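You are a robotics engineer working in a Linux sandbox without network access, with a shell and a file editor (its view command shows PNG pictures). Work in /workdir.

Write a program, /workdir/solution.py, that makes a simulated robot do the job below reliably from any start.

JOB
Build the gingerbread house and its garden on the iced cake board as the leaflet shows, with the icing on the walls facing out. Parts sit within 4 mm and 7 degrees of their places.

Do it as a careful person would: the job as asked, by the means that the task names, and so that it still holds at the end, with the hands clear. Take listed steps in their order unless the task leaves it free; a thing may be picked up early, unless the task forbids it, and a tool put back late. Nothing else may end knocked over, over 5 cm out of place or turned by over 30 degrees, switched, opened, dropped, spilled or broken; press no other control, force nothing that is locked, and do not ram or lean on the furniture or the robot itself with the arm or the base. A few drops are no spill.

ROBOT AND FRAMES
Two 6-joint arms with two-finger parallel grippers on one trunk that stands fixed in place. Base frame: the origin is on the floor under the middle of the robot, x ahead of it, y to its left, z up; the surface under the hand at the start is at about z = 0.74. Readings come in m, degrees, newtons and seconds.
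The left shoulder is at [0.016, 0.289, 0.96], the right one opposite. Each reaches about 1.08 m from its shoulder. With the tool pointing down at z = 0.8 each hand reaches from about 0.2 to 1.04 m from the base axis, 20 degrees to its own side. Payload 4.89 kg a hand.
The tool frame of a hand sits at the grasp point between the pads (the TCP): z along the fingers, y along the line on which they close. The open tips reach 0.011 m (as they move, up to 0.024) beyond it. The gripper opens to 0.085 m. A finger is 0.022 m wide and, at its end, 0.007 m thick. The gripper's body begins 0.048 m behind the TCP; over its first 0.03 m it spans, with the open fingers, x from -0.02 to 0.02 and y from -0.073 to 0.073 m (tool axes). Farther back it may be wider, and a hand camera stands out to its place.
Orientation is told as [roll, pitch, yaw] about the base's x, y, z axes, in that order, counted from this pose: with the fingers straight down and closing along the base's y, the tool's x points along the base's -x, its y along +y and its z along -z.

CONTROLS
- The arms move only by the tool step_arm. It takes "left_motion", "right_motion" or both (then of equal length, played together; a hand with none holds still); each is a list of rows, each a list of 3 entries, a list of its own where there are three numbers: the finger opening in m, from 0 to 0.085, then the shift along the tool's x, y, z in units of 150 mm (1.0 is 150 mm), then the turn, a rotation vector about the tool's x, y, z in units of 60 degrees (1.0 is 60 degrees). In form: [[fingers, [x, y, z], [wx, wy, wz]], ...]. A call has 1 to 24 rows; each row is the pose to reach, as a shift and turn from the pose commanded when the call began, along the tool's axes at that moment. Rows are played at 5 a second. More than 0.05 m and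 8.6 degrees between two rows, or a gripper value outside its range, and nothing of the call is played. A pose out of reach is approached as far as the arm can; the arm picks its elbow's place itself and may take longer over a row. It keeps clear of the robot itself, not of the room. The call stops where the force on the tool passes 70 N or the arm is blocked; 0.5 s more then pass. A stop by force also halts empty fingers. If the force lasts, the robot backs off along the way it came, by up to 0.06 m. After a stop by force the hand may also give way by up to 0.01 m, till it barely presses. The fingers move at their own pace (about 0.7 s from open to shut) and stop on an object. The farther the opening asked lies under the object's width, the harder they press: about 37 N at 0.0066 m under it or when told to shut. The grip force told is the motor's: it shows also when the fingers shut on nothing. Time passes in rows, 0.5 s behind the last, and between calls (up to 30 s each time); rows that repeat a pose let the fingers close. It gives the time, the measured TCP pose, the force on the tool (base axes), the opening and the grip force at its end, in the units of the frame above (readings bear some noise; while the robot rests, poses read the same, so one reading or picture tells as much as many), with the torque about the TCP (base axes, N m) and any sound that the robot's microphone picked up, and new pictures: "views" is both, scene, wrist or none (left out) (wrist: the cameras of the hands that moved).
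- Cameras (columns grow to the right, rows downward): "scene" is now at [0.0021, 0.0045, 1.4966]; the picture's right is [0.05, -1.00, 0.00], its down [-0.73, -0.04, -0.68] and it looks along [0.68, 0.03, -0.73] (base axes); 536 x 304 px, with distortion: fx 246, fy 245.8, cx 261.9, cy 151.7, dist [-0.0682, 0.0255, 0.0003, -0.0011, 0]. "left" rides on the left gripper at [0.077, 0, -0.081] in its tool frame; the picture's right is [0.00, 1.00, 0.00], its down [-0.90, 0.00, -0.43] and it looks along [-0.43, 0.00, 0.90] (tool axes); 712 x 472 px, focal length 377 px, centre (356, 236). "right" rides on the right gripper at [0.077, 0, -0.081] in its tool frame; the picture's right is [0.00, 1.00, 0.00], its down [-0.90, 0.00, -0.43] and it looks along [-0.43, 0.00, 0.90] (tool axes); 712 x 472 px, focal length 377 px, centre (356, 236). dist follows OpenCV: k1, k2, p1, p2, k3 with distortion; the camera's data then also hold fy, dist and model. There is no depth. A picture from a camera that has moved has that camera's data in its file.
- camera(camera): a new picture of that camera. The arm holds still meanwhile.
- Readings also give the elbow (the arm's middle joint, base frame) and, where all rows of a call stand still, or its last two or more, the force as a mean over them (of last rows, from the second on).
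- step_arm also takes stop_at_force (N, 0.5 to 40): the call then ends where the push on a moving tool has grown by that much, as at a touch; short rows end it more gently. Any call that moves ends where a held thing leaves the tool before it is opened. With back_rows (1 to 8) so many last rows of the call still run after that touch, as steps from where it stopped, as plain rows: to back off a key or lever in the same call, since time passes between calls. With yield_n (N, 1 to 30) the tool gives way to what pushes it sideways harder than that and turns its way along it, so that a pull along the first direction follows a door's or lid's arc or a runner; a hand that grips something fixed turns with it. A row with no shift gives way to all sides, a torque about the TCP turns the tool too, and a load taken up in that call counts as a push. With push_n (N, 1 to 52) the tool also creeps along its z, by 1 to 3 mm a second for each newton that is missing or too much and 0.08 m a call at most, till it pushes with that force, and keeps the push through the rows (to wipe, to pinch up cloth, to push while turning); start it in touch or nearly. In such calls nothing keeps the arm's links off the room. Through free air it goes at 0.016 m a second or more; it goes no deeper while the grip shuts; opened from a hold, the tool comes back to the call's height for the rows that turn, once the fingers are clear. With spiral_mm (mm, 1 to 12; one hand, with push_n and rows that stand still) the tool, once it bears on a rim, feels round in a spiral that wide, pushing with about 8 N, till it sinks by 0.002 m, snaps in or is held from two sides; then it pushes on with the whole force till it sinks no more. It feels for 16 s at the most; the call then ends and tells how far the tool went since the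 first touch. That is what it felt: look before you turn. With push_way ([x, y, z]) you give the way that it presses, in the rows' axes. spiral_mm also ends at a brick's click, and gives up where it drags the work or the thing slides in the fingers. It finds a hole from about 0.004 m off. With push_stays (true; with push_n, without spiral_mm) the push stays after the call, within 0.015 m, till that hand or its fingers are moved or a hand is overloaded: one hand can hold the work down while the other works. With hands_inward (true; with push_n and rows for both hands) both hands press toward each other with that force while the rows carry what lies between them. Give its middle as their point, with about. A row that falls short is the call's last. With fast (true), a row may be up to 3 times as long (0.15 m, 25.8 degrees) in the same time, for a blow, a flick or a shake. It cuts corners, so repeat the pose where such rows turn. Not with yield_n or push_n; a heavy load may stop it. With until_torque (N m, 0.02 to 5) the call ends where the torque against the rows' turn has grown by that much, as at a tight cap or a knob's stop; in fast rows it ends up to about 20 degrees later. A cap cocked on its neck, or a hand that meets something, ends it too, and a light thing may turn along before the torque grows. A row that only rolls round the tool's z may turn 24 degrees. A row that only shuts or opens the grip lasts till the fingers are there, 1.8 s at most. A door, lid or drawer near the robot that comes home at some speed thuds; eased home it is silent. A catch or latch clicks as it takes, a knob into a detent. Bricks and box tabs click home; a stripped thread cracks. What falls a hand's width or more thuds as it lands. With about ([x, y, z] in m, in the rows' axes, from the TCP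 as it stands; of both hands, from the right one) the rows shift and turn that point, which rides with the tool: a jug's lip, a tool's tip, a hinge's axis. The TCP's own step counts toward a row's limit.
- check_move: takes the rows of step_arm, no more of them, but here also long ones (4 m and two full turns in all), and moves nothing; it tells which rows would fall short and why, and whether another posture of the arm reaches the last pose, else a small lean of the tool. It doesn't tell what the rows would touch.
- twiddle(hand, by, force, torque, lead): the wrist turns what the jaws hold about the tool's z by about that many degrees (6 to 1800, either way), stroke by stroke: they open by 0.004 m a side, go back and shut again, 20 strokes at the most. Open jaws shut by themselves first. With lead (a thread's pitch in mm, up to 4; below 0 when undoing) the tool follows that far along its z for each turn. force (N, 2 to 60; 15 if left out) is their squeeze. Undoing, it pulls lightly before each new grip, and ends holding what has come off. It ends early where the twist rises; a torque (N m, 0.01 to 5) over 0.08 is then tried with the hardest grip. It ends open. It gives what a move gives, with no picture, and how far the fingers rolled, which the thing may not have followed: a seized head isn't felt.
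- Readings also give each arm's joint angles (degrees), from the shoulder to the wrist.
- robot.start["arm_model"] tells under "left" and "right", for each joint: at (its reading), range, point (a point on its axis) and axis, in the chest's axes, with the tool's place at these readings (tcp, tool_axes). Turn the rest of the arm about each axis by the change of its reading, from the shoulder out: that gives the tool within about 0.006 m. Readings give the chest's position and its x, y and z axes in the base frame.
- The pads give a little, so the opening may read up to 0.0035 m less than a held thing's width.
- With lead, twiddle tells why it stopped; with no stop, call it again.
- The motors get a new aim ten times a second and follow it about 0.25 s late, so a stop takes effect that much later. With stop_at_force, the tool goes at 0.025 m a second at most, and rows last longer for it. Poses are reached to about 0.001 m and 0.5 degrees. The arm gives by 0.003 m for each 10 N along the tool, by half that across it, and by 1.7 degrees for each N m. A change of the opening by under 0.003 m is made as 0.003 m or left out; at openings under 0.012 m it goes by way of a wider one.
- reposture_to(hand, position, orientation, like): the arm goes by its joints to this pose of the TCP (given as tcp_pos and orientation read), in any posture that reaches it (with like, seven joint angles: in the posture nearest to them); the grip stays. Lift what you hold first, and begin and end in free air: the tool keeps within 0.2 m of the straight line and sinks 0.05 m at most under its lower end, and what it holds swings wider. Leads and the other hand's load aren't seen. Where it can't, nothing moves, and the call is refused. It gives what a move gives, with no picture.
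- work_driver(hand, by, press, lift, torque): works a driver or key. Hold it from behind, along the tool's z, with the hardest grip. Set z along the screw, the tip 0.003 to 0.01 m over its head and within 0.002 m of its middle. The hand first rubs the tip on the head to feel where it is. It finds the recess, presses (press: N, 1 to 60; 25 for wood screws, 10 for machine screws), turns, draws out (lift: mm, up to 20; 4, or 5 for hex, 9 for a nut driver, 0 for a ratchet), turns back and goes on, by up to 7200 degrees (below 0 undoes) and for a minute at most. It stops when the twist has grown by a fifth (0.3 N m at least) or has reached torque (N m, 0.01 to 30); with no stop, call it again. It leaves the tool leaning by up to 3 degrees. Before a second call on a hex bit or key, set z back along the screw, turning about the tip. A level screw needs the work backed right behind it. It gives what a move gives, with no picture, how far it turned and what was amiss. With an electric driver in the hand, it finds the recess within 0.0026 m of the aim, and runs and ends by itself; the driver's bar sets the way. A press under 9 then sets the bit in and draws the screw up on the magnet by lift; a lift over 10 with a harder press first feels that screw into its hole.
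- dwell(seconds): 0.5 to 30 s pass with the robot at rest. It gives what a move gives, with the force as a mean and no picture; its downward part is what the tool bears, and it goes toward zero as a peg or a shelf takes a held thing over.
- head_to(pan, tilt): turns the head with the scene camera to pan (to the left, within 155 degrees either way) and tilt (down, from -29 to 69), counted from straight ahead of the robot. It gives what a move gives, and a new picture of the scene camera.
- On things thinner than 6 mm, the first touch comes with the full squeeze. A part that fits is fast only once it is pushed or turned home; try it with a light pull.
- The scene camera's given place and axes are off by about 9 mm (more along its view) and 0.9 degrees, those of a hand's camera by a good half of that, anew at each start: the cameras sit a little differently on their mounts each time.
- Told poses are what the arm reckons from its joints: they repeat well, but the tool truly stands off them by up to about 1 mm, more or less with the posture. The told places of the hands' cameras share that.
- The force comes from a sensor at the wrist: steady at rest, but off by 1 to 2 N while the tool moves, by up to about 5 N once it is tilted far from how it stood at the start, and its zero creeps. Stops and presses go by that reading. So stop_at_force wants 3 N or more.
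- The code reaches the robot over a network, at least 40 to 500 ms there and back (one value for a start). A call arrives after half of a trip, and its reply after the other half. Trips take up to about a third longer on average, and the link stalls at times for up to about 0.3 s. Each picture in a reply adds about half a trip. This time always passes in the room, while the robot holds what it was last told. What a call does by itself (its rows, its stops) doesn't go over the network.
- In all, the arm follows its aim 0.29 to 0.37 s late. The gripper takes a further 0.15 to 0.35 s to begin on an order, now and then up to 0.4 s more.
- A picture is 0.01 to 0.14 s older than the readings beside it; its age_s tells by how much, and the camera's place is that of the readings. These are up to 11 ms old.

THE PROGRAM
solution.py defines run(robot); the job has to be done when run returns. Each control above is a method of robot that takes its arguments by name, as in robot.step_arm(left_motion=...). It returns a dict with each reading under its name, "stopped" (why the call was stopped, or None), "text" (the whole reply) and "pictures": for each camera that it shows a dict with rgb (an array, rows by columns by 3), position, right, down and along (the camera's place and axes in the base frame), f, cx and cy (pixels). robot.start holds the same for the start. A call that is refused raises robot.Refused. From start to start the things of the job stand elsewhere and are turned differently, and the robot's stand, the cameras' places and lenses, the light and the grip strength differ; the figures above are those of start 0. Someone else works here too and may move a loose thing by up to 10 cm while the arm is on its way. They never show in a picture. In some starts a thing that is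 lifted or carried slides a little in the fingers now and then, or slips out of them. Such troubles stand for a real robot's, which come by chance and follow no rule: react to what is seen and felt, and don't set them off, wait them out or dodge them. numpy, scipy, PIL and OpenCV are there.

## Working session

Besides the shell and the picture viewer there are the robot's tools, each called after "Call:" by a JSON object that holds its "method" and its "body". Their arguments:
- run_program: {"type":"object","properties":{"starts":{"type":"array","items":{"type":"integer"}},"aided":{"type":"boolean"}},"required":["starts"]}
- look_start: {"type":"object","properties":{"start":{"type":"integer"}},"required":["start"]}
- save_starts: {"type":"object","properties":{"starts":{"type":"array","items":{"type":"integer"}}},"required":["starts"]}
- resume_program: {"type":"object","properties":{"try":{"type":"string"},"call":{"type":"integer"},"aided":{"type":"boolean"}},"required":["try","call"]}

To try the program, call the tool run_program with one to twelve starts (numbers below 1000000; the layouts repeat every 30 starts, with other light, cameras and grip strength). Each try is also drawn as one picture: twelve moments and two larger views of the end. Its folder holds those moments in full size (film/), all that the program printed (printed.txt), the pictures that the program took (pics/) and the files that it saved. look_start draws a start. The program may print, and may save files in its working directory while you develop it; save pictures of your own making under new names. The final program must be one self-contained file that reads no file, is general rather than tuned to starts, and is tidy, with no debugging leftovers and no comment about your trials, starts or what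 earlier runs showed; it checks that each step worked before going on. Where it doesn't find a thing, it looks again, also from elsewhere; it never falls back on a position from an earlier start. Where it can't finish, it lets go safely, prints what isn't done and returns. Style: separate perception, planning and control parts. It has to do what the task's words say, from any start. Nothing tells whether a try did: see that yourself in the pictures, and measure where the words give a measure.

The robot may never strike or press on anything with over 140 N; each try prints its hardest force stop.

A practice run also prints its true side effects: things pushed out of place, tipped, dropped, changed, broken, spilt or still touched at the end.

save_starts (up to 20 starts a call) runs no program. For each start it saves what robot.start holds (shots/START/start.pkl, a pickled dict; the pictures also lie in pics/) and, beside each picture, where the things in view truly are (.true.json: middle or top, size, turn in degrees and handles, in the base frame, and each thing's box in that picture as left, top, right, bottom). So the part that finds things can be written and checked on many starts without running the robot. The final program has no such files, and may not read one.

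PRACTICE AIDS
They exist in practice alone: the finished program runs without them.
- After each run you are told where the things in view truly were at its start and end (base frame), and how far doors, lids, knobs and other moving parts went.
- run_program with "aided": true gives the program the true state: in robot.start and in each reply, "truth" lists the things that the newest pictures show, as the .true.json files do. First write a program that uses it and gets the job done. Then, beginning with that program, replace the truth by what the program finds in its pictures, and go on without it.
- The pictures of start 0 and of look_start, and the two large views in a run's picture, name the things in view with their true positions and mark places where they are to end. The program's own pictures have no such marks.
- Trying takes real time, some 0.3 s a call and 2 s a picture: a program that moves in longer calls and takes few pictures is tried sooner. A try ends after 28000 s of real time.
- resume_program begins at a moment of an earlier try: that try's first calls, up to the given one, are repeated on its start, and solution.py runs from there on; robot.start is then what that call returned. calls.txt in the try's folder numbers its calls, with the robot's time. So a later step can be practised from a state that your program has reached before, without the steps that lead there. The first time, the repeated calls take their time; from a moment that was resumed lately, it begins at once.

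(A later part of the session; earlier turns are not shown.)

```bash
cd /workdir; ls; wc -l src/*; cat dev/mk.sh; ls runs 2>/dev/null | tail; ls -d */
```

```text
dev
old
pics
runs
shots
solution.py
src
start0
v
  223 src/10_geometry.py
  237 src/20_kit.py
  321 src/30_vision.py
  198 src/35_search.py
  163 src/38_world.py
  315 src/40_planning.py
  243 src/50_control.py
  353 src/60_job.py
 2053 total
cd /workdir
python - "$@" <<'P'
import glob,sys
s='\n\n\n'.join(open(f).read().strip('\n') for f in sorted(glob.glob('src/*.py')))+'\n'
for a in sys.argv[1:]: s+=open(a).read()
open('solution.py','w').write(s); compile(s,'s','exec'); print(len(s.splitlines()),'lines')
P
027_start152
027_start154
027_start155
027_start156
027_start157
027_start158
027_start159
027_start160
027_start177
027_start183
dev/
old/
pics/
runs/
shots/
src/
start0/
v/
```

```bash
cd /workdir; cat src/10_geometry* src/20_kit*
```

```text
"""Builds the gingerbread house and its garden with two arms.

The kit is known as a set of solid models. The hand cameras are calibrated on the cake
board, and each part is found by fitting its outline to the pictures. One hand carries a
part to just over its place while the other looks on; the part is lined up by what both
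cameras see, lowered under a force guard, and checked before and after it is let go.

Sections: geometry, the kit, perception, planning, control, the job.
Poses are 4 x 4 matrices in metres; the kit's own measures are written in millimetres.
"""
import functools
import itertools
from dataclasses import dataclass

import cv2
import numpy as np
from scipy import ndimage
from scipy.spatial import ConvexHull, cKDTree
from scipy.spatial.distance import cdist
from scipy.spatial.transform import Rotation

MM = 0.001
X, Y, Z = np.eye(3)


# ======================================================================================
# Geometry
# ======================================================================================

def pose(position=(0, 0, 0), rotation=None):
    result = np.eye(4)
    result[:3, 3] = position
    if rotation is not None:
        result[:3, :3] = rotation
    return result


def shift(x=0.0, y=0.0, z=0.0):
    """A translation given in millimetres."""
    return pose(np.array([x, y, z]) * MM)


def spin(vector):
    return Rotation.from_rotvec(vector).as_matrix()


def turn(axis, degrees):
    return pose(rotation=spin(np.radians(degrees) * axis))


def inverse(frame):
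    rotation = frame[:3, :3].T
    return pose(-rotation @ frame[:3, 3], rotation)


def squared(frame):
    """A pose with its axes made exactly square again."""
    u, _, v = np.linalg.svd(frame[:3, :3])
    return pose(frame[:3, 3], u @ v)


def apply(frame, points):
    return points @ frame[:3, :3].T + frame[:3, 3]


def unit(vector):
    return vector / (np.linalg.norm(vector, axis=-1, keepdims=True) + 1e-12)


def turn_vector(rotation):
    return Rotation.from_matrix(rotation).as_rotvec()


def swing(a, b):
    """The shortest rotation that takes direction a to direction b."""
    axis = np.cross(a, b)
    angle = np.arctan2(np.linalg.norm(axis), a @ b)
    if np.linalg.norm(axis) < 1e-9:
        axis = np.cross(a, X if abs(a[0]) < 0.9 else Y)
    return spin(unit(axis) * angle)


def gap(a, b):
    """Distance (m) and angle (degrees) between two poses."""
    cosine = np.clip((np.trace(a[:3, :3].T @ b[:3, :3]) - 1) / 2, -1, 1)
    return np.linalg.norm(a[:3, 3] - b[:3, 3]), np.degrees(np.arccos(cosine))


def wrap(degrees):
    return (degrees + 180) % 360 - 180


def bearing(degrees):
    return np.array([np.cos(np.radians(degrees)), np.sin(np.radians(degrees)), 0.0])


def crossings(points, a, b):
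    """For the even-odd rule: is each edge a-b crossed by a ray to the right of each point?"""
    u, v = np.ascontiguousarray(points.T, np.float32)
    (u0, v0), (u1, v1) = (np.float32(ends[:, :2].T[..., None]) for ends in (a, b))
    return ((v0 > v) != (v1 > v)) & (u < u0 + (v - v0) * ((u1 - u0) / (v1 - v0 + 1e-12)))


class Solid:
    """A polyhedron of one colour. A face is a list of loops, anticlockwise from outside."""

    def __init__(self, vertices, faces, colour):
        self.vertices = np.asarray(vertices, float) * MM
        self.loops, self.colour = faces, colour
        edges = [(a, b, number) for number, loops in enumerate(faces) for loop in loops
                 for a, b in zip(loop, loop[1:] + loop[:1])]
        self.tail, self.head, self.face = np.array(edges).T
        owner = {(a, b): number for a, b, number in edges}
        self.neighbour = np.array([owner[b, a] for a, b, _ in edges])
        self.borders = np.float32(self.face == np.arange(len(faces))[:, None])
        spans = np.cross(self.vertices[self.tail], self.vertices[self.head]) / 2
        areas = self.borders @ spans
        self.normal, self.area = unit(areas), np.linalg.norm(areas, axis=1)
        self.anchor = self.vertices[self.tail[self.borders.argmax(1)]]

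    def edge_samples(self, spacing):
        """Rows of point, direction, the normals on both sides and a weight."""
        rows = []
        for edge in np.flatnonzero(self.tail < self.head):
            a, b = self.vertices[self.tail[edge]], self.vertices[self.head[edge]]
            length = np.linalg.norm(b - a)
            count = max(1, round(length / spacing))
            rest = [*(b - a) / length, *self.normal[self.face[edge]],
                    *self.normal[self.neighbour[edge]], length / count / spacing]
            rows += [[*(a + (b - a) * (k + 0.5) / count), *rest] for k in range(count)]
        return np.array(rows)

    def face_samples(self, spacing):
        """Rows of point, normal and area, spread over the surface."""
        rows = []
        for number, normal in enumerate(self.normal):
            axes, own = swing(Z, normal), self.face == number
            a, b = self.vertices[self.tail[own]] @ axes, self.vertices[self.head[own]] @ axes
            ticks = [np.linspace(low, high, 2 * max(1, round((high - low) / spacing)) + 1)[1::2]
                     for low, high in zip(a.min(0), a.max(0))]
            grid = np.stack(np.meshgrid(*ticks), -1).reshape(-1, 3)
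            grid = grid[crossings(grid[:, :2], a, b).sum(0) % 2 == 1] @ axes.T
            rest = [*normal, self.area[number] / max(1, len(grid))]
            rows.append(np.hstack([grid, np.tile(rest, (len(grid), 1))]))
        return np.vstack(rows)


def loft(layers, colour, frame=np.eye(4)):
    """A solid through layers (height, loops) whose loops match point for point."""
    vertices = np.array([(x, y, z) for z, loops in layers for loop in loops for x, y in loop])
    ends = np.cumsum([0] + [len(loop) for loop in layers[0][1]])
    rings, size = [list(range(a, b)) for a, b in zip(ends, ends[1:])], int(ends[-1])
    top = size * (len(layers) - 1)
    faces = [[ring[::-1] for ring in rings], [[i + top for i in ring] for ring in rings]]
    faces += [[[a + k, b + k, b + k + size, a + k + size]] for k in range(0, top, size)
              for ring in rings for a, b in zip(ring, ring[1:] + ring[:1])]
    return Solid(apply(frame, vertices * MM) / MM, faces, colour)


def prism(loops, low, high, colour, frame=np.eye(4)):
    return loft([(low, loops), (high, loops)], colour, frame)


def circle(radius, sides=20):
    return [radius * bearing(360 * k / sides)[:2] for k in range(sides)]


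def rectangle(x0, x1, y0, y1):
    return [(x0, y0), (x1, y0), (x1, y1), (x0, y1)]


def lathe(profile, colour, frame=np.eye(4), sides=20):
    return loft([(z, [circle(radius, sides)]) for radius, z in profile], colour, frame)


def block(low, high, colour):
    return prism([rectangle(low[0], high[0], low[1], high[1])], low[2], high[2], colour)


def thinned(points, spacing):
    """Indices of points that stand about so far apart."""
    return np.unique(np.round(points / spacing), axis=0, return_index=True)[1]


class Shape:
    """Solids that move together, with samples of their edges and surfaces."""

    def __init__(self, solids, bevel=0.25, spacing=3):
        self.solids, self.bevel = solids, bevel * MM
        edges = [solid.edge_samples(0.8 * spacing * MM) for solid in solids]
        self.edges = np.vstack(edges)
        self.edge_colour = np.repeat([s.colour for s in solids], [len(e) for e in edges])
        faces = [solid.face_samples(spacing * MM) for solid in solids]
        self.faces = np.vstack(faces)
        self.face_colour = np.repeat([s.colour for s in solids], [len(f) for f in faces])
        vertices = np.vstack([solid.vertices for solid in solids])
        self.corners = vertices[ConvexHull(vertices).vertices]
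        self.middle = (vertices.min(0) + vertices.max(0)) / 2
        self.radius = np.linalg.norm(vertices - self.middle, axis=1).max()
        points = np.vstack([self.corners, self.edges[:, :3], self.faces[:, :3]])
        self.cloud = points[thinned(points, spacing * MM)]

    def squashed(self, axis, share):
        """This shape, shorter by a share along an axis."""
        scale = (np.eye(3) - share * np.outer(axis, axis)) / MM
        return Shape([Solid(s.vertices @ scale, s.loops, s.colour) for s in self.solids])


@dataclass(eq=False)
class Body:
    shape: Shape
    pose: np.ndarray

    def cloud(self):
        return apply(self.pose, self.shape.cloud)

    def corners(self):
        return apply(self.pose, self.shape.corners)

    def middle(self):
        return apply(self.pose, self.shape.middle)


# ======================================================================================
# The hand, the kit, and the places that the leaflet gives the parts
# ======================================================================================

WHITE, BLACK, LAWN, BROWN, GINGER, CHOCOLATE, AMBER, GREEN, RED, YELLOW = range(10)

FULLY_OPEN = 85     # finger openings are counted in millimetres
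HOUSE_Y = 28        # the middle of the house on the board; the garden gate is toward -y
HALF_SPAN = 45      # from there to each wall
ROOF_SLOPE = 40
ROOF_APEX = 106
RIDGE_SEAT = 85
RIDGE_TOP = RIDGE_SEAT + 26
BOARD_HEIGHT = 8    # this and the next two are heights over the table
TRAY_HEIGHT = 10
STAND_HEIGHT = 33
TOLERANCE = 4, 7    # millimetres and degrees that a part may be off its place
TABLE_Z = 0.74
UPRIGHT = turn(X, 90)


def tip_reach(opening):
    """How far the fingertips stand beyond the TCP."""
    return np.interp(opening, (25, 45, 65, 85), (24, 22, 18, 11))


@functools.lru_cache(maxsize=None)
def hand_boxes(opening):
    """The +y half of a hand as boxes in the tool frame: low corners and high corners."""
    y, tip = opening / 2, tip_reach(opening)
    knuckle = np.interp(opening, (0, 25, 45, 85), (68, 73, 74, 74))
    boxes = np.array([
        ((-11, y, tip - 38), (11, y + 7.5, tip)),                       # pad
        ((-8, y + 1, tip - 44), (8, y + 13, tip - 5)),                  # finger
        ((-19.5, y, tip - 62), (19.5, y + 15, tip - 36)),               # inner link
        ((-14, y, tip - 58), (14, min(y + 39, 74), tip - 42)),          # outer link, in steps
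        ((-14, y, tip - 72), (14, min(y + 50, 74), tip - 58)),
        ((-14, 0, -96), (14, knuckle, tip - 72)),
        ((-20, -1, -102), (20, 42, -48)),                               # palm
        ((-38, -1, -190), (38, 38, -100)),                              # coupling
        ((-58, -1, -124), (-36, 20, -83)),                              # connector
        ((36, -1, -130), (62, 12, -102)),                               # camera bracket
        ((58, -1, -122), (100, 22, -76))], np.float32)                  # camera
    return boxes[:, 0], boxes[:, 1]


@functools.lru_cache(maxsize=None)
def hand_shape(opening):
    boxes = list(zip(*hand_boxes(opening)))
    boxes += [((low[0], -high[1], low[2]), (high[0], -low[1], high[2])) for low, high in boxes]
    return Shape([block(low, high, BLACK) for low, high in boxes], 0, 12)


def mirrored(half):
    return half + [(-x, z) for x, z in reversed(half) if x > 0]


def biscuit(half_outline, colour, thickness=7, trim=()):
    """A standing biscuit: x along it, y through it, z up from its foot."""
    slab = prism([mirrored(half_outline)], -thickness / 2, thickness / 2, colour, UPRIGHT)
    return Shape([slab, *trim])


def on_slope(along, out):
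    """The point of a gable that lies so far down its slope from the apex, and so far out."""
    cosine, sine, _ = bearing(ROOF_SLOPE)
    return along * cosine + out * sine, ROOF_APEX - along * sine + out * cosine


def gable_shape(with_door):
    doorway = [(7, 39), (13, 30), (13, 0)] * with_door
    arch = mirrored([(7, 39.6), (14, 30), (14, 2), (17.4, 2), (17.4, 32.5), (8.8, 43.4)])
    trim = [prism([arch], 3.5, 4.6, WHITE, UPRIGHT)] * with_door
    slot = [(39.4, 0), (40.9, 2.5), (40.9, 31.4), (49.1, 31.4), (49.1, 2.5), (50.6, 0)]
    tab = [on_slope(*p) for p in ((57, 0), (57, 10), (55, 13), (45, 13), (43, 10), (43, 0))]
    notch = [(9.6, 98), (8.6, 96), (8.6, 90.2)]
    return biscuit(doorway + slot + [(62, 0), (62, 54)] + tab + notch, GINGER, trim=trim)


def rail(x, y, angle, length, width, height):
    """A ridge of icing; at angle 0 it runs along y."""
    half = [(width / 2, 0), (width / 2, height - 2.5), (width / 2 - 1.6, height)]
    frame = shift(x, y) @ turn(Z, angle) @ UPRIGHT
    return prism([mirrored(half)], -length / 2, length / 2, WHITE, frame)


def board_shape():
    """The cake board; z is counted from its lawn."""
    corners = [(125, 85), (-125, 85), (-125, -85), (125, -85)]
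    lawn = [np.array(c) + 20 * bearing(90 * k + a)[:2]
            for k, c in enumerate(corners) for a in np.linspace(0, 90, 5)]
    solids = [prism([lawn], -0.2, 0, LAWN),
              lathe([(13, 0), (11, 9), (7, 16)], WHITE, shift(122, -70))]
    solids += [lathe([(6.6, 0), (6.5, 0.2)], BROWN, shift(4 * (-1) ** k, -40 - 17 * k), 14)
               for k in range(4)]
    for side, way in itertools.product((-1, 1), repeat=2):
        solids += [rail(side * HALF_SPAN + way * 6.7, HOUSE_Y, 0, 63.4, 5.2, 8.8),
                   rail(side * HALF_SPAN, HOUSE_Y + way * 65, 90, 11.2, 4, 9),
                   rail(side * 56, -82 + way * 6.7, 90, 51.3, 5.2, 6),
                   rail(side * 56 + way * 33, -82, 0, 11.2, 4.2, 6),
                   rail(side * 112 + way * 29, HOUSE_Y, 0, 11.2, 4.2, 7),
                   rail(side * 98, HOUSE_Y + way * 6.7, 90, 15.2, 5.2, 7),
                   rail(side * 126, HOUSE_Y + way * 6.7, 90, 15.2, 5.2, 7)]
    return Shape(solids, 0)


@dataclass(eq=False)
class Grip:
    frame: np.ndarray   # the tool's pose in the part's frame
    width: float        # of the part between the pads
    force: float        # newtons that it takes to hold the part well
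    cost: float


def top_grips(width, force, floors, headings=(0, 180), spots=(0,), skew_cost=0):
    """Grips from above, upright or leaning, whose fingertips come down to one of the floors."""
    grips = []
    for floor, heading, spot, lean in itertools.product(floors, headings, spots,
                                                        (0, 14, -14, 27, -27, 40, -40)):
        cosine, sine, _ = bearing(abs(lean))
        frame = (shift(spot, 0, floor + 10 * cosine + 11 * sine) @ turn(Z, heading)
                 @ turn(Y, 180 + lean) @ shift(z=10 - tip_reach(width)))
        cost = ((lean / 11) ** 2 + abs(spot) / 10 + abs(floor - floors[0]) / 3
                + skew_cost * (0.4 + abs(bearing(heading)[1])))
        grips.append(Grip(frame, width, force, cost))
    return grips


@dataclass(eq=False)
class Kind:
    name: str
    shape: Shape
    grips: list
    turns: tuple                    # turns about z that leave it as it is
    entry: float                    # how far short of its seat it first meets something
    holder: Shape = None            # what holds it on its tray
    height: float = TRAY_HEIGHT     # of its origin there
    icing: tuple = ()               # patches: side (y), range of |x|, range of z, whether iced
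    give: float = 0                 # the share by which a grip presses it together

    @property
    def colour(self):
        return self.shape.solids[0].colour

    @property
    def round(self):
        return len(self.turns) > 2


def make_kinds():
    def rails(length):
        return Shape([rail(0, y, 90, length, 5.2, 8) for y in (-6.7, 6.7)], 0)

    def stand(top):
        return Shape([lathe([(14, top - 23), (14, top)], WHITE, sides=8)], 0)

    half, full = (0, 180), tuple(range(0, 360, 30))
    flats = np.arange(11.25, 360, 22.5)     # the sweets have sixteen sides
    pin = lathe([(0.6, -10), (1.8, -7), (1.8, 0)], BLACK, sides=10)
    dome = [(8.6, 0), (8.4, 10), (7.2, 14), (4.6, 17), (1.5, 18)]
    boughs = [(26, 0), (26, 9), (17.5, 26), (21.5, 26), (13, 44), (16.3, 44)]
    holes = [rectangle(x - 4.8, x + 4.8, -8.3, 8.3)[::-1] for x in (-HALF_SPAN, HALF_SPAN)]
    roof = Shape([prism([rectangle(-68, 68, -48.9, 36.1), *holes], 0, 6, GINGER),
                  lathe([(11.2, 6), (11.2, 17), (8, 22)], RED)])
    wall = biscuit([(62, 0), (62, 62), (50.8, 62), (49.2, 59.5), (49.2, 30.6), (40.8, 30.6),
                    (40.8, 59.5), (39.2, 62)], GINGER)
    ridge = biscuit([(40.6, 0), (40.6, 4.5), (49.4, 4.5), (49.4, 0), (66, 0), (66, 26)],
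                    CHOCOLATE, 16)
    tall = biscuit([(4.2, 30.5), (4.2, 2.5), (5.8, 0), *boughs, (0.5, 78)], GREEN)
    low = biscuit([*boughs, (8.7, 60), (5.8, 60), (4.2, 57.5), (4.2, 29.5)], GREEN)
    fence = biscuit([(30, 0), (30, 29), (24, 36), (18, 29), (12, 36), (6, 29), (0, 36)], BROWN)
    lollipop = Shape([lathe([(16, -4), (16, 4)], GINGER, shift(z=66) @ UPRIGHT, 28),
                      lathe([(0.8, 0), (2.1, 3), (2.1, 50)], WHITE, sides=10)])
    chimney = Shape([lathe([(9, 0), (9, 30)], AMBER), pin,
                     lathe([(10.5, 30), (10.5, 33), (7.5, 36)], WHITE)])
    panes, middle, plain = ((22, 36), (19, 37)), ((0, 15), (25, 56)), ((18, 36), (15, 58))
    kinds = [
        Kind("roof panel", roof, top_grips(22, 2, (8,))
             + top_grips(21.55, 2, (8,), flats, skew_cost=4), (0,), 13, give=0.022),
        Kind("window gable", gable_shape(False), top_grips(7, 2, (70,)), half, 62, rails(72),
             icing=tuple((y, *p, p is middle) for y in (-1, 1) for p in (middle, plain))),
        Kind("door gable", gable_shape(True), top_grips(7, 2, (70,)), (0,), 62, rails(72),
             icing=((-1, *panes, True), (1, (0, 15), (44, 58), False))),
        Kind("side wall", wall, top_grips(7, 2, (43,)), (0,), 9, rails(72),
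             icing=((-1, (7, 29), (16, 42), True), (1, *plain, False))),
        Kind("ridge bar", ridge, top_grips(16, 2, (7,)), half, 12),
        Kind("tall tree half", tall, top_grips(7, 1.6, (62, 60, 58)), half, 60, rails(40)),
        Kind("low tree half", low, top_grips(7, 1.6, (36, 42)), half, 7, rails(40)),
        Kind("fence", fence, top_grips(60, 1.6, (12, 15), (90, 270))
             + top_grips(7, 1.6, (19,), spots=(18, -18)), half, 6, rails(40)),
        Kind("lollipop", lollipop, top_grips(31.75, 1.3, (57,), (90, 270)), half, 16,
             stand(20), 13),
        Kind("chimney", chimney, top_grips(20.65, 1.4, (20,), flats), full, 10, stand(0),
             STAND_HEIGHT)]
    kinds += [Kind(name + " gumdrop", Shape([lathe(dome, colour), pin]),
                   top_grips(16.9, 1.3, (2.5,), flats), full, 10, stand(0), STAND_HEIGHT)
              for name, colour in (("green", GREEN), ("yellow", YELLOW), ("red", RED))]
    return {kind.name: kind for kind in kinds}


# The slots of the kit's two racks: what stands in each, and where.
RACKS = (
    (("side wall", 0, -85), ("side wall", 0, -35), ("door gable", 0, 25), ("window gable", 0, 85)),
    (("low tree half", -42.5, -25), ("low tree half", 42.5, -25), ("fence", 127.5, -25),
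     ("tall tree half", -42.5, 25), ("tall tree half", 42.5, 25), ("fence", 127.5, 25),
     ("yellow gumdrop", -57.5, -90), ("chimney", -7.5, -90), ("green gumdrop", 42.5, -90),
     ("red gumdrop", 92.5, -90), ("lollipop", 142.5, -90)))


@dataclass(eq=False)
class Place:
    kind: Kind
    pose: np.ndarray    # on the board
    supports: list      # the places whose parts carry this one


def make_places(kinds):
    """The places in the order of the leaflet's steps."""
    def at(name, x, y, z=0, heading=0, supports=(), tilt=0):
        frame = shift(x, y, z) @ turn(Z, heading) @ turn(X, tilt)
        return Place(kinds[name], frame, list(supports))

    sides, (roof_x, roof_z) = (-1, 1), on_slope(50, 0)
    walls = [at("side wall", s * HALF_SPAN, HOUSE_Y, 0, s * 90) for s in sides]
    gables = [at("window gable", 0, HOUSE_Y + HALF_SPAN, 0, 180, walls),
              at("door gable", 0, HOUSE_Y - HALF_SPAN, 0, 0, walls)]
    ridge = at("ridge bar", 0, HOUSE_Y, RIDGE_SEAT, 90, gables)
    roofs = [at("roof panel", s * roof_x, HOUSE_Y, roof_z, s * 90, gables, ROOF_SLOPE)
             for s in sides]
    holes = {"chimney": 48, "green gumdrop": 16, "yellow gumdrop": -16, "red gumdrop": -48}
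    sweets = [at(name, 0, HOUSE_Y + y, RIDGE_TOP, 0, [ridge]) for name, y in holes.items()]
    lows = [at("low tree half", s * 112, HOUSE_Y) for s in sides]
    talls = [at("tall tree half", s * 112, HOUSE_Y, 0, 90, [low]) for s, low in zip(sides, lows)]
    garden = [at("fence", s * 56, -82) for s in sides] + [at("lollipop", 122, -70)]
    return [*walls, *gables, ridge, *roofs, *sweets, *lows, *talls, *garden]
```

```bash
cd /workdir; cat src/30_vision* src/35_search*
```

```text
# ======================================================================================
# Perception
# ======================================================================================

# How each material looks, from shade to shine: redness, yellowness and brightness.
SHADES = {
    WHITE: [(0.01, 0.04, 0.42), (-0.01, 0.06, 0.6), (0.01, 0.01, 0.7), (0, 0.01, 2)],
    BLACK: [(0.03, 0.04, 0), (0.01, 0.02, 0.26)],
    LAWN: [(-0.10, 0.28, 0.35), (-0.12, 0.25, 0.75), (-0.11, 0.23, 1.3)],
    BROWN: [(0.27, 0.34, 0.2), (0.20, 0.17, 0.3), (0.18, 0.12, 0.7), (0.10, 0.04, 1)],
    GINGER: [(0.27, 0.34, 0.2), (0.21, 0.22, 0.4), (0.20, 0.24, 1.2), (0.14, 0.13, 0.8)],
    CHOCOLATE: [(0.23, 0.16, 0.12), (0.13, 0.07, 0.42), (0.07, 0.03, 0.38), (0.07, 0.02, 0.62)],
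    AMBER: [(0.15, 0.28, 0.4), (0.135, 0.235, 0.75), (0.15, 0.30, 0.9), (0.14, 0.35, 1.5)],
    GREEN: [(-0.17, 0.27, 0.05), (-0.19, 0.15, 0.3), (-0.28, 0.25, 0.4), (-0.36, 0.30, 0.8),
            (-0.26, 0.21, 1.1)],
    RED: [(0.47, 0.34, 0.6), (0.38, 0.13, 1.4), (0.48, 0.05, 1.1), (0.40, 0.03, 0.6)],
    YELLOW: [(0.11, 0.43, 0.6), (0.09, 0.65, 1.2), (0.05, 0.50, 1.5)],
}
LOOKS_LIKE = {BROWN: (GINGER, CHOCOLATE, AMBER), GINGER: (AMBER, BROWN)}
CONTRASTS = np.array([[behind not in (colour, BLACK, *LOOKS_LIKE.get(colour, ()))
                       for behind in SHADES] for colour in SHADES])
SHADE_ORIGIN, SHADE_STEP, SHADE_CELLS = (-0.6, -0.3, 0), (0.01, 0.01, 0.05), (130, 120, 36)


@functools.lru_cache(maxsize=None)
def colour_tables():
    """For each material and each cell of the shades: how surely (0 to 255) it is of it."""
    weights = np.float32([1, 1, 0.15])
    cells = np.indices(SHADE_CELLS, np.float32).reshape(3, -1).T
    cells = (cells * np.float32(SHADE_STEP) + np.float32(SHADE_ORIGIN)) * weights
    distance = {}
    for colour, shades in SHADES.items():
        distance[colour], shades = np.float32(np.inf), np.float32(shades) * weights
        for a, b in zip(shades, shades[1:]):
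            share = np.clip((cells - a) @ (b - a) / np.sum((b - a) ** 2), 0, 1)[:, None]
            distance[colour] = np.minimum(distance[colour],
                                          np.linalg.norm(cells - a - share * (b - a), axis=1))
    tables = {}
    for colour in SHADES:
        rivals = set(SHADES) - {colour, BROWN, *LOOKS_LIKE.get(colour, ())}
        lead = np.min([distance[rival] for rival in rivals], axis=0) - distance[colour]
        tables[colour] = (255 * np.clip(0.5 + lead / 0.06, 0, 1)).astype(np.uint8)
    return tables


def camera_pose(picture):
    axes = np.array([picture["right"], picture["down"], picture["along"]]).T
    return squared(pose(picture["position"], axes))


def neutral_colour(picture):
    """How the grey table looks to a camera."""
    pixels = np.asarray(picture["rgb"], float)[::4, ::4].reshape(-1, 3)
    grey = (np.ptp(pixels, axis=1) < 0.25 * pixels.max(1)) & (pixels.max(1) < 250)
    grey &= pixels.mean(1) > 0.55 * np.percentile(pixels.mean(1), 85)
    return np.median(pixels[grey], axis=0) if grey.sum() > 200 else np.full(3, 170.0)


class Camera:
    """A pinhole camera at a pose, with the hands that may hide things from it."""

    def __init__(self, picture, frame, hands=()):
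        self.pose, self.hands = frame, list(hands)
        self.focal = picture["f"]
        self.centre = np.array([picture["cx"], picture["cy"]]) - 0.5
        self.size = np.array(np.shape(picture["rgb"])[1::-1])

    def flatten(self, local):
        return local[..., :2] / np.maximum(local[..., 2:], MM) * self.focal + self.centre

    def project(self, points):
        return self.flatten(apply(inverse(self.pose), points))

    def crossed(self, pixels, a, b):
        """The crossings of edges in the camera's frame, which may run on behind the lens."""
        if a[:, 2].min() > MM:
            return crossings(pixels, self.flatten(a), self.flatten(b))
        share = np.clip((MM - a[:, 2:]) / (b[:, 2:] - a[:, 2:] + 1e-12), 0, 1)
        a, cut, b = self.flatten(np.array([a, a + share * (b - a), b]))
        return crossings(pixels, a, cut) ^ crossings(pixels, cut, b)

    def shows(self, pixels, margin=0):
        return np.all((pixels >= margin) & (pixels <= self.size - 1 - margin), axis=-1)

    def rays(self, pixels):
        local = np.column_stack([(pixels - self.centre) / self.focal, np.ones(len(pixels))])
        return local @ self.pose[:3, :3].T

    def cast(self, bodies, pixels):
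        """Which of the bodies (its index, else -1) and which colour each pixel should show."""
        depth = np.full(len(pixels), np.inf)
        owner, colour = np.full(len(pixels), -1), np.full(len(pixels), WHITE)
        rays, (u, v) = unit(self.rays(pixels)), np.ascontiguousarray(pixels.T)
        for index, body in enumerate([*bodies, *self.hands]):
            to_body = body.middle() - self.pose[:3, 3]
            if to_body @ to_body - np.max(rays @ to_body, initial=0) ** 2 > body.shape.radius ** 2:
                continue
            to_camera = inverse(self.pose) @ body.pose
            eye = inverse(to_camera)[:3, 3]
            for solid in body.shape.solids:
                local = apply(to_camera, solid.vertices)
                flat = self.flatten(local)
                (u0, v0), (u1, v1) = flat.min(0), flat.max(0)
                near = np.flatnonzero((u > u0) & (u < u1) & (v > v0) & (v < v1))
                if not len(near) or local[:, 2].max() < 20 * MM:
                    continue
                crossed = self.crossed(pixels[near], local[solid.tail], local[solid.head])
                height = np.sum((solid.anchor - eye) * solid.normal, axis=1)
                front = height < 0
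                hit = (solid.borders[front] @ crossed.astype(np.float32)).astype(np.int8) & 1
                slant = np.minimum(solid.normal[front] @ body.pose[:3, :3].T @ rays[near].T, -1e-9)
                reach = np.where(hit, height[front, None] / slant, np.inf).min(0, initial=np.inf)
                closer = reach < np.minimum(depth[near], 3)
                near = near[closer]
                depth[near], owner[near], colour[near] = reach[closer], index, solid.colour
        return owner, colour

    def exposure(self, body, scene, chosen):
        """Where the chosen surface samples of a body show, and how many pixels each covers."""
        faces = body.shape.faces[chosen]
        to_eye = apply(inverse(body.pose), self.pose[:3, 3]) - faces[:, :3]
        facing = np.sum(unit(to_eye) * faces[:, 3:6], axis=1)
        area = faces[:, 6] * facing / np.sum(to_eye ** 2, axis=1)
        pixels = self.project(apply(body.pose, faces[:, :3]))
        seen = (area > 0) & self.shows(pixels, 3)
        owner, colour = self.cast(scene, pixels[seen])
        seen[seen] = (owner == scene.index(body)) & (colour == body.shape.face_colour[chosen][seen])
        return pixels, seen * area * self.focal ** 2


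class View(Camera):
    """A camera with its picture, whose colours are told against the neutral one."""

    def __init__(self, picture, frame, neutral, hands=()):
        super().__init__(picture, frame, hands)
        rgb = (np.asarray(picture["rgb"]) / neutral).astype(np.float32)
        if picture.get("dist") is not None:
            lens = np.array([[self.focal, 0, self.centre[0]], [0, self.focal, self.centre[1]], Z])
            rgb = cv2.undistort(rgb, lens, np.array(picture["dist"], float))
        self.rgb = cv2.GaussianBlur(rgb, (0, 0), 0.7)
        r, g, b = cv2.split(self.rgb)
        shades = (r - g) / (r + g + 0.08), (g - b) / (g + b + 0.08), np.maximum(r, g)
        cells = [((value - origin) / step + 0.5).astype(int)
                 for value, origin, step in zip(shades, SHADE_ORIGIN, SHADE_STEP)]
        self.cells = np.ravel_multi_index(cells, SHADE_CELLS, mode="clip").astype(np.int32)
        self.masks = {}

    def mask(self, colour):
        """How much each pixel is of this colour, from 0 to 255."""
        if colour not in self.masks:
            self.masks[colour] = colour_tables()[colour][self.cells]
        return self.masks[colour]

    def patches(self, colour):
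        """The mask of a colour with lines of icing filled in."""
        if (colour, "filled") not in self.masks:
            mask, disc = self.mask(colour), cv2.getStructuringElement(cv2.MORPH_ELLIPSE, (9, 9))
            self.masks[colour, "filled"] = cv2.morphologyEx(mask, cv2.MORPH_CLOSE, disc)
        return self.masks[colour, "filled"]

    def islands(self, colour):
        """The patches of a colour but for those that, like a floor, run out of the picture."""
        if (colour, "islands") not in self.masks:
            patches = self.patches(colour)
            labels = cv2.connectedComponents((patches > 75).astype(np.uint8))[1]
            rim = np.concatenate([labels[0], labels[-1], labels[:, 0], labels[:, -1]])
            self.masks[colour, "islands"] = patches * ~np.isin(labels, rim)
        return self.masks[colour, "islands"]

    def unhidden(self):
        """The mask of where no hand stands in the picture."""
        result = np.full(self.rgb.shape[:2], 255, np.uint8)
        for hand in self.hands:
            for solid in hand.shape.solids:
                points = apply(hand.pose, solid.vertices)
                if apply(inverse(self.pose), points)[:, 2].min() > 10 * MM:
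                    hull = cv2.convexHull(np.round(self.project(points)).astype(np.int32))
                    cv2.fillConvexPoly(result, hull, 0)
        return cv2.erode(result, np.ones((7, 7), np.uint8))


def sample(image, pixels):
    """Bilinear values of an image at a grid of pixel positions; of a mask, from 0 to 1."""
    values = cv2.remap(image, pixels.astype(np.float32), None, cv2.INTER_LINEAR,
                       borderMode=cv2.BORDER_REPLICATE)
    return values / np.float32(255 if image.dtype == np.uint8 else 1)


class Outline:
    """The points at which a body should stand out from what lies behind it in a view."""

    def __init__(self, view, body, scene):
        self.view, self.body = view, body
        edges = body.shape.edges
        to_eye = apply(inverse(body.pose), view.pose[:3, 3]) - edges[:, :3]
        left, right = (np.sum(to_eye * edges[:, k:k + 3], axis=1) > 0 for k in (6, 9))
        pixels = view.project(apply(body.pose, edges[:, :3]))
        keep = (left != right) & view.shows(pixels, 4) & (body.shape.edge_colour != BLACK)
        edges, pixels, colour = edges[keep], pixels[keep], body.shape.edge_colour[keep]
        forward = edges[:, 3:6] * np.where(left[keep], MM, -MM)[:, None]
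        along = view.project(apply(body.pose, edges[:, :3] + forward)) - pixels
        outward = unit(along)[:, ::-1] * (-1, 1)
        probes = pixels + np.array([-2.5, -0.3, 0.3, 2.5])[:, None, None] * outward
        owner, seen = (a.reshape(4, -1) for a in view.cast(scene, probes.reshape(-1, 2)))
        keep = ((owner[1] == scene.index(body)) & np.all(seen[:2] == colour, axis=0)
                & np.all(CONTRASTS[colour, seen[2:]], axis=0))
        rounded = edges[:, :3] - body.shape.bevel * unit(edges[:, 6:9] + edges[:, 9:12])
        self.points, self.outward, self.colour = rounded[keep], outward[keep], colour[keep]
        self.weight = np.minimum(1, edges[keep, 12] * np.linalg.norm(along[keep], axis=1) * 0.7)
        self.found = np.zeros(len(self.points), bool)
        self.target = pixels[keep]

    def pixels(self):
        return self.view.project(apply(self.body.pose, self.points))

    def match(self, reach):
        """Looks for the colour step within so many pixels across each point."""
        if not len(self.points):
            return
        steps = np.arange(-reach - 4, reach + 4.25, 0.5)
        pixels = self.pixels()
        line = pixels[:, None] + steps[:, None] * self.outward[:, None]
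        sideways = self.outward[:, None, ::-1] * (1, -1)
        rgb = sum(sample(self.view.rgb, line + k * sideways) for k in (-1, 0, 1)) / 3
        own = np.zeros(line.shape[:2], np.float32)
        for colour in np.unique(self.colour):
            own[self.colour == colour] = sample(self.view.mask(colour), line[self.colour == colour])
        own = ndimage.uniform_filter1d(own, 7, axis=1)
        dark = ndimage.uniform_filter1d(sample(self.view.mask(BLACK), line), 7, axis=1)
        slope = np.linalg.norm(rgb[:, 8:-6] - rgb[:, 6:-8], axis=2)
        before, here, after = slope[:, :-2], slope[:, 1:-1], slope[:, 2:]
        contrast = own[:, 3:-13] - own[:, 13:-3]
        valid = (here >= before) & (here > after) & (contrast > 0.3) & (dark[:, 13:-3] < 0.6)
        offsets = steps[8:-8]
        merit = valid * contrast * here / (here + 0.08) * np.exp(-0.5 * (offsets / reach) ** 2)
        best = np.arange(len(merit)), merit.argmax(1)
        bend = np.minimum(before[best] - 2 * here[best] + after[best], -1e-6)
        offset = offsets[best[1]] + np.clip(0.25 * (before[best] - after[best]) / bend, -0.5, 0.5)
        self.found = merit[best] > 0.05
        self.target = pixels + offset[:, None] * self.outward

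    def errors(self):
        return np.sum((self.target - self.pixels()) * self.outward, axis=1)

    def gradients(self):
        """The points in the base frame, and the pixels that each moves outward per metre."""
        points = apply(self.body.pose, self.points)
        local = apply(inverse(self.view.pose), points)
        inward = -np.sum(self.outward * local[:, :2], axis=1) / local[:, 2]
        gradient = np.column_stack([self.outward, inward]) * self.view.focal / local[:, 2:]
        return points, gradient @ self.view.pose[:3, :3].T


class Freedom:
    """Six unknowns of a fit. They move each group (frame, members) along that frame's axes."""

    def __init__(self, millimetres, degrees, *groups):
        self.spread = np.r_[np.ones(3) * millimetres * MM, np.radians(np.ones(3) * degrees)]
        self.groups = [(frame.copy(), members) for frame, members in groups]
        self.value = np.zeros(6)

    def columns(self, outline, points, gradient):
        result = np.zeros((len(points), 6))
        for frame, members in self.groups:
            sign = (outline.body in members) - (outline.view in members)
            if sign:
                moment = np.cross(points - frame[:3, 3], gradient)
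                result += sign * np.hstack([gradient @ frame[:3, :3], moment @ frame[:3, :3]])
        return result * self.spread

    def advance(self, step):
        self.value += step
        motion = step * self.spread
        for frame, members in self.groups:
            change = frame @ pose(motion[:3], spin(motion[3:])) @ inverse(frame)
            for member in members:
                member.pose = squared(change @ member.pose)


def own_freedom(thing, millimetres, degrees):
    return Freedom(millimetres, degrees, (thing.pose, [thing]))


def level_freedom(point, members, millimetres, degrees):
    """A freedom along the base's axes, turning about a point."""
    return Freedom(millimetres, degrees, (pose(point), members))


def fit(views, bodies, scene, freedoms, reaches=(10, 5, 3, 2)):
    """Moves bodies and cameras within their freedoms till the outlines lie on the pictures."""
    for reach in reaches:
        outlines = [Outline(view, body, scene) for view in views for body in bodies]
        for outline in outlines:
            outline.match(reach)
        for scale in (0.6 * reach, 0.35 * reach, 0.25 * reach):
            normal = np.eye(6 * len(freedoms))
            pull = -np.concatenate([freedom.value for freedom in freedoms])
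            for outline in outlines:
                if outline.found.any():
                    errors, (points, gradient) = outline.errors(), outline.gradients()
                    weight = outline.found * outline.weight / (1 + (errors / scale) ** 2) ** 2
                    rows = np.hstack([f.columns(outline, points, gradient) for f in freedoms])
                    weighted = rows.T * weight / max(1.0, 0.3 * reach) ** 2
                    normal += weighted @ rows
                    pull += weighted @ errors
            for freedom, step in zip(freedoms, np.linalg.solve(normal, pull).reshape(-1, 6)):
                freedom.advance(step)


def agreement(views, bodies, scene):
    """The share of the bodies' expected outlines that the pictures bear out."""
    good, total = 0.0, 3.0
    for view, body in itertools.product(views, bodies):
        outline = Outline(view, body, scene)
        outline.match(3)
        good += outline.weight @ (outline.found & (np.abs(outline.errors()) < 1.5))
        total += outline.weight.sum()
    return good / total


def spread_out(body, count):
    """Indices of about so many of a body's surface samples."""
    total = len(body.shape.faces)
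    return np.random.default_rng(0).permutation(total)[:count]


def coverage(views, body, scene):
    """The share of a body's surface in view that has the right colour."""
    good, total, chosen = 0.0, 1.0, spread_out(body, 240)
    colours = body.shape.face_colour[chosen]
    for view in views:
        pixels, area = view.exposure(body, scene, chosen)
        for colour in np.unique(colours):
            good += (area * (colours == colour)) @ sample(view.patches(colour), pixels[None])[0]
        total += area.sum()
    return good / total


@dataclass(eq=False)
class Part(Body):
    kind: Kind


def icing_match(views, part, scene):
    """From -1 to 1: how well the icing shows where it should, and only there. 0 if unseen."""
    x, _, z, _, side = (part.shape.faces[:, :5] / (MM, MM, MM, 1, 1)).T
    votes = []
    for face, (x0, x1), (z0, z1), iced in part.kind.icing:
        chosen = np.flatnonzero((side * face > 0.9) & (abs(x) > x0) & (abs(x) < x1)
                                & (z > z0) & (z < z1))
        pale, total = 0.0, 1e-6
        for view in views:
            if face * unit(view.pose[:3, 3] - part.middle()) @ part.pose[:3, 1] > 0.25:
                pixels, area = view.exposure(part, scene, chosen)
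                pale += area @ (1 - sample(view.mask(GINGER), pixels[None])[0])
                total += area.sum()
        votes.append(min(1, total / 200) * (1 if (pale / total > 0.12) == iced else -1))
    return sum(votes) / max(1, sum(map(abs, votes)))


class Carving:
    """Level layers of a patch of space, each telling where the views agree on a colour."""

    def __init__(self, views, centre, reach, step=2.5 * MM):
        self.views, self.step = views, step
        ticks = np.arange(-reach, reach, step)
        self.grid = np.stack(np.meshgrid(centre[0] + ticks, centre[1] + ticks, [0]), -1)[:, :, 0]
        self.layers = {}

    def covers(self, point, reach):
        return np.linalg.norm(point[:2] - self.grid[..., :2].mean((0, 1))) < reach

    def layer(self, colour, height):
        key = colour, round(height / self.step)
        if key not in self.layers:
            ayes, noes = 1e-3, 0
            for view in self.views:
                pixels = view.project(self.grid + key[1] * self.step * Z)
                shown = view.shows(pixels) * sample(view.unhidden, pixels)
                sure = view.patches(colour) if colour == LAWN else view.islands(colour)
                ayes += shown * sample(sure, pixels)
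                noes += shown * (1 - sample(view.patches(colour), pixels))
            support = np.minimum(1, ayes / min(len(self.views), 2.5)) ** 2
            self.layers[key] = (np.exp(-3.5 * noes / (ayes + noes)) * support).astype(np.float32)
        return self.layers[key]

    def kernels(self, points, slabs):
        """For each slab of a turned shape: its inside less a rim around it."""
        half = int(np.abs(points[:, :2]).max() / self.step) + 6
        cells = np.round(points[:, :2] / self.step).astype(int) + half
        insides, rims = [], []
        for slab in slabs:
            inside = np.zeros((2 * half + 1,) * 2, np.uint8)
            inside[cells[slab, 1], cells[slab, 0]] = 1
            inside = cv2.morphologyEx(inside, cv2.MORPH_CLOSE, np.ones((3, 3), np.uint8))
            inside = ndimage.binary_fill_holes(inside)
            distance = cv2.distanceTransform((~inside).astype(np.uint8), cv2.DIST_L2, 3)
            insides.append(inside)
            rims.append((distance > 1.9) & (distance < 4.5))
        insides, rims = np.array(insides, np.float32), np.array(rims, np.float32)
        return insides / insides.sum() - 0.6 * rims / rims.sum()

    def candidates(self, bodies, headings, count):
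        """The likeliest (score, level motion) for bodies that are given round the origin."""
        colour, points = bodies[0].shape.solids[0].colour, []
        for body in bodies:
            faces = body.shape.faces[body.shape.face_colour == colour]
            points.append(apply(body.pose, faces[:, :3] - 1.5 * MM * faces[:, 3:6]))
        points = np.vstack(points)
        low, high = points[:, 2].min(), points[:, 2].max()
        layers = int(np.clip((high - low) / (7 * MM), 1, 6))
        heights = np.linspace(low, high, 2 * layers + 1)[1::2]
        slabs = [np.abs(points[:, 2] - height) < 3.5 * MM for height in heights]
        best = np.full(self.grid.shape[:2], -1.0, np.float32)
        turned = np.zeros_like(best)
        for heading in headings:
            kernels = self.kernels(apply(turn(Z, heading), points), slabs)
            score = sum(cv2.filter2D(self.layer(colour, height), -1, kernel,
                                     borderType=cv2.BORDER_CONSTANT)
                        for height, kernel in zip(heights, kernels))
            turned[score > best] = heading
            best = np.maximum(best, score)
        found = []
        while len(found) < count and best.max() > 0.12:
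            cell = np.unravel_index(best.argmax(), best.shape)
            found.append((best[cell], pose(self.grid[cell]) @ turn(Z, float(turned[cell]))))
            best[np.linalg.norm(self.grid - self.grid[cell], axis=2) < 7 * self.step] = 0
        return found


def overlaps(body, others, share=0.45):
    """Whether over this share of a body would lie where another one is."""
    cloud = body.cloud()[::5]
    for other in others:
        if np.linalg.norm(body.middle() - other.middle()) < body.shape.radius + other.shape.radius:
            near = cKDTree(other.cloud()).query(cloud, distance_upper_bound=4 * MM)[0]
            if np.isfinite(near).mean() > share:
                return True
    return False


def distinct(parts, known):
    """The parts that overlap neither a known one nor one before them."""
    result = []
    for part in parts:
        if not overlaps(part, known + result):
            result.append(part)
    return result


def merit(views, part, scene):
    """From 0 to about 1: how well the pictures bear out a part at its pose."""
    return (agreement(views, [part], scene) * coverage(views, part, scene)
            * (1 + 0.3 * icing_match(views, part, scene)))


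def try_pose(views, kind, frame, scene, exact):
    """Fits a part near a rough or exact pose, either way round; gives its merit and the part."""
    def fitted(start, reaches):
        part = Part(kind.shape, start, kind)
        tilt, rise = (2, 1) if exact else (8, 6)
        for stage in (reaches, (3, 2)):
            freedom = level_freedom(part.middle(), [part], (5, 5, rise), (tilt, tilt, 8))
            fit(views, [part], scene + [part], [freedom], stage)
        return merit(views, part, scene + [part]), part

    results = [fitted(frame, (8, 5) if exact else (16, 12, 8, 5))]
    if 180 not in kind.turns and results[0][0] > 0.2:
        pivots = [pose()] + [pose(kind.shape.middle)] * int(abs(kind.shape.middle[1]) > 2 * MM)
        results += [fitted(results[0][1].pose @ pivot @ turn(Z, 180) @ inverse(pivot), ())
                    for pivot in pivots]
    return max(results, key=lambda result: result[0])


def find_rack(carvings, slots, table_z):
    """The parts that stand in a rack with these slots (kind, x, y), and the rack's holders."""
    def filled(frame):
        return [Part(kind.shape, frame @ shift(x, y, table_z / MM + kind.height), kind)
                for kind, x, y in slots]

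    candidates = [(score, frame, carving.views) for carving in carvings
                  for score, frame in carving.candidates(filled(pose()), range(0, 360, 4), 2)]
    best = 0.35, [], []
    for _, frame, views in sorted(candidates, key=lambda candidate: -candidate[0]):
        for half_turn in (0, 180):
            parts = filled(frame @ turn(Z, half_turn))
            holders = [Body(part.kind.holder, part.pose) for part in parts]
            scene = parts + holders
            fit(views, parts, scene, [level_freedom(frame[:3, 3], scene, (5, 5, 0.5), (0, 0, 4))])
            fit(views, parts, scene, [own_freedom(part, (1, 0.5, 0.3), 1) for part in parts], (3,))
            merits = np.array([merit(views, part, scene) for part in parts])
            if merits.mean() > best[0]:
                best = merits.mean(), list(itertools.compress(parts, merits > 0.35)), holders
            if best[0] > 0.62:
                return best[1:]
    return best[1:]


def find_parts(carvings, kind, count, scene, table_z, hints):
    """Up to so many parts of a kind, at the hinted poses or elsewhere in the carvings' patches."""
    parts = [body for body in scene if isinstance(body, Part)]
    tried = [try_pose(carving.views, kind, frame, scene, exact)
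             for carving, frame, exact in itertools.product(carvings, hints, (True, False))
             if carving.covers(frame[:3, 3], 0.3)
             and not overlaps(Body(kind.shape, frame), parts)]
    headings = [0] if kind.round else range(0, 180, 6)
    rest = pose(Z * (table_z + kind.height * MM) - kind.shape.middle * (1, 1, 0))
    candidates = [(score, frame @ rest, carving.views) for carving in carvings
                  for score, frame in carving.candidates([Body(kind.shape, rest)], headings, 24)]
    limit = len(tried) + 12
    for _, frame, views in sorted(candidates, key=lambda candidate: -candidate[0]):
        sure = distinct([part for score, part in tried if score > 0.68], parts)
        if len(tried) >= limit or len(sure) >= count and len(tried) > count:
            break
        if not overlaps(Body(kind.shape, frame), parts + sure, 0.2):
            tried.append(try_pose(views, kind, frame, scene, kind.holder is not None))
    tried.sort(key=lambda pair: -pair[0])
    return distinct([part for score, part in tried if score > 0.45], parts)[:count]
```

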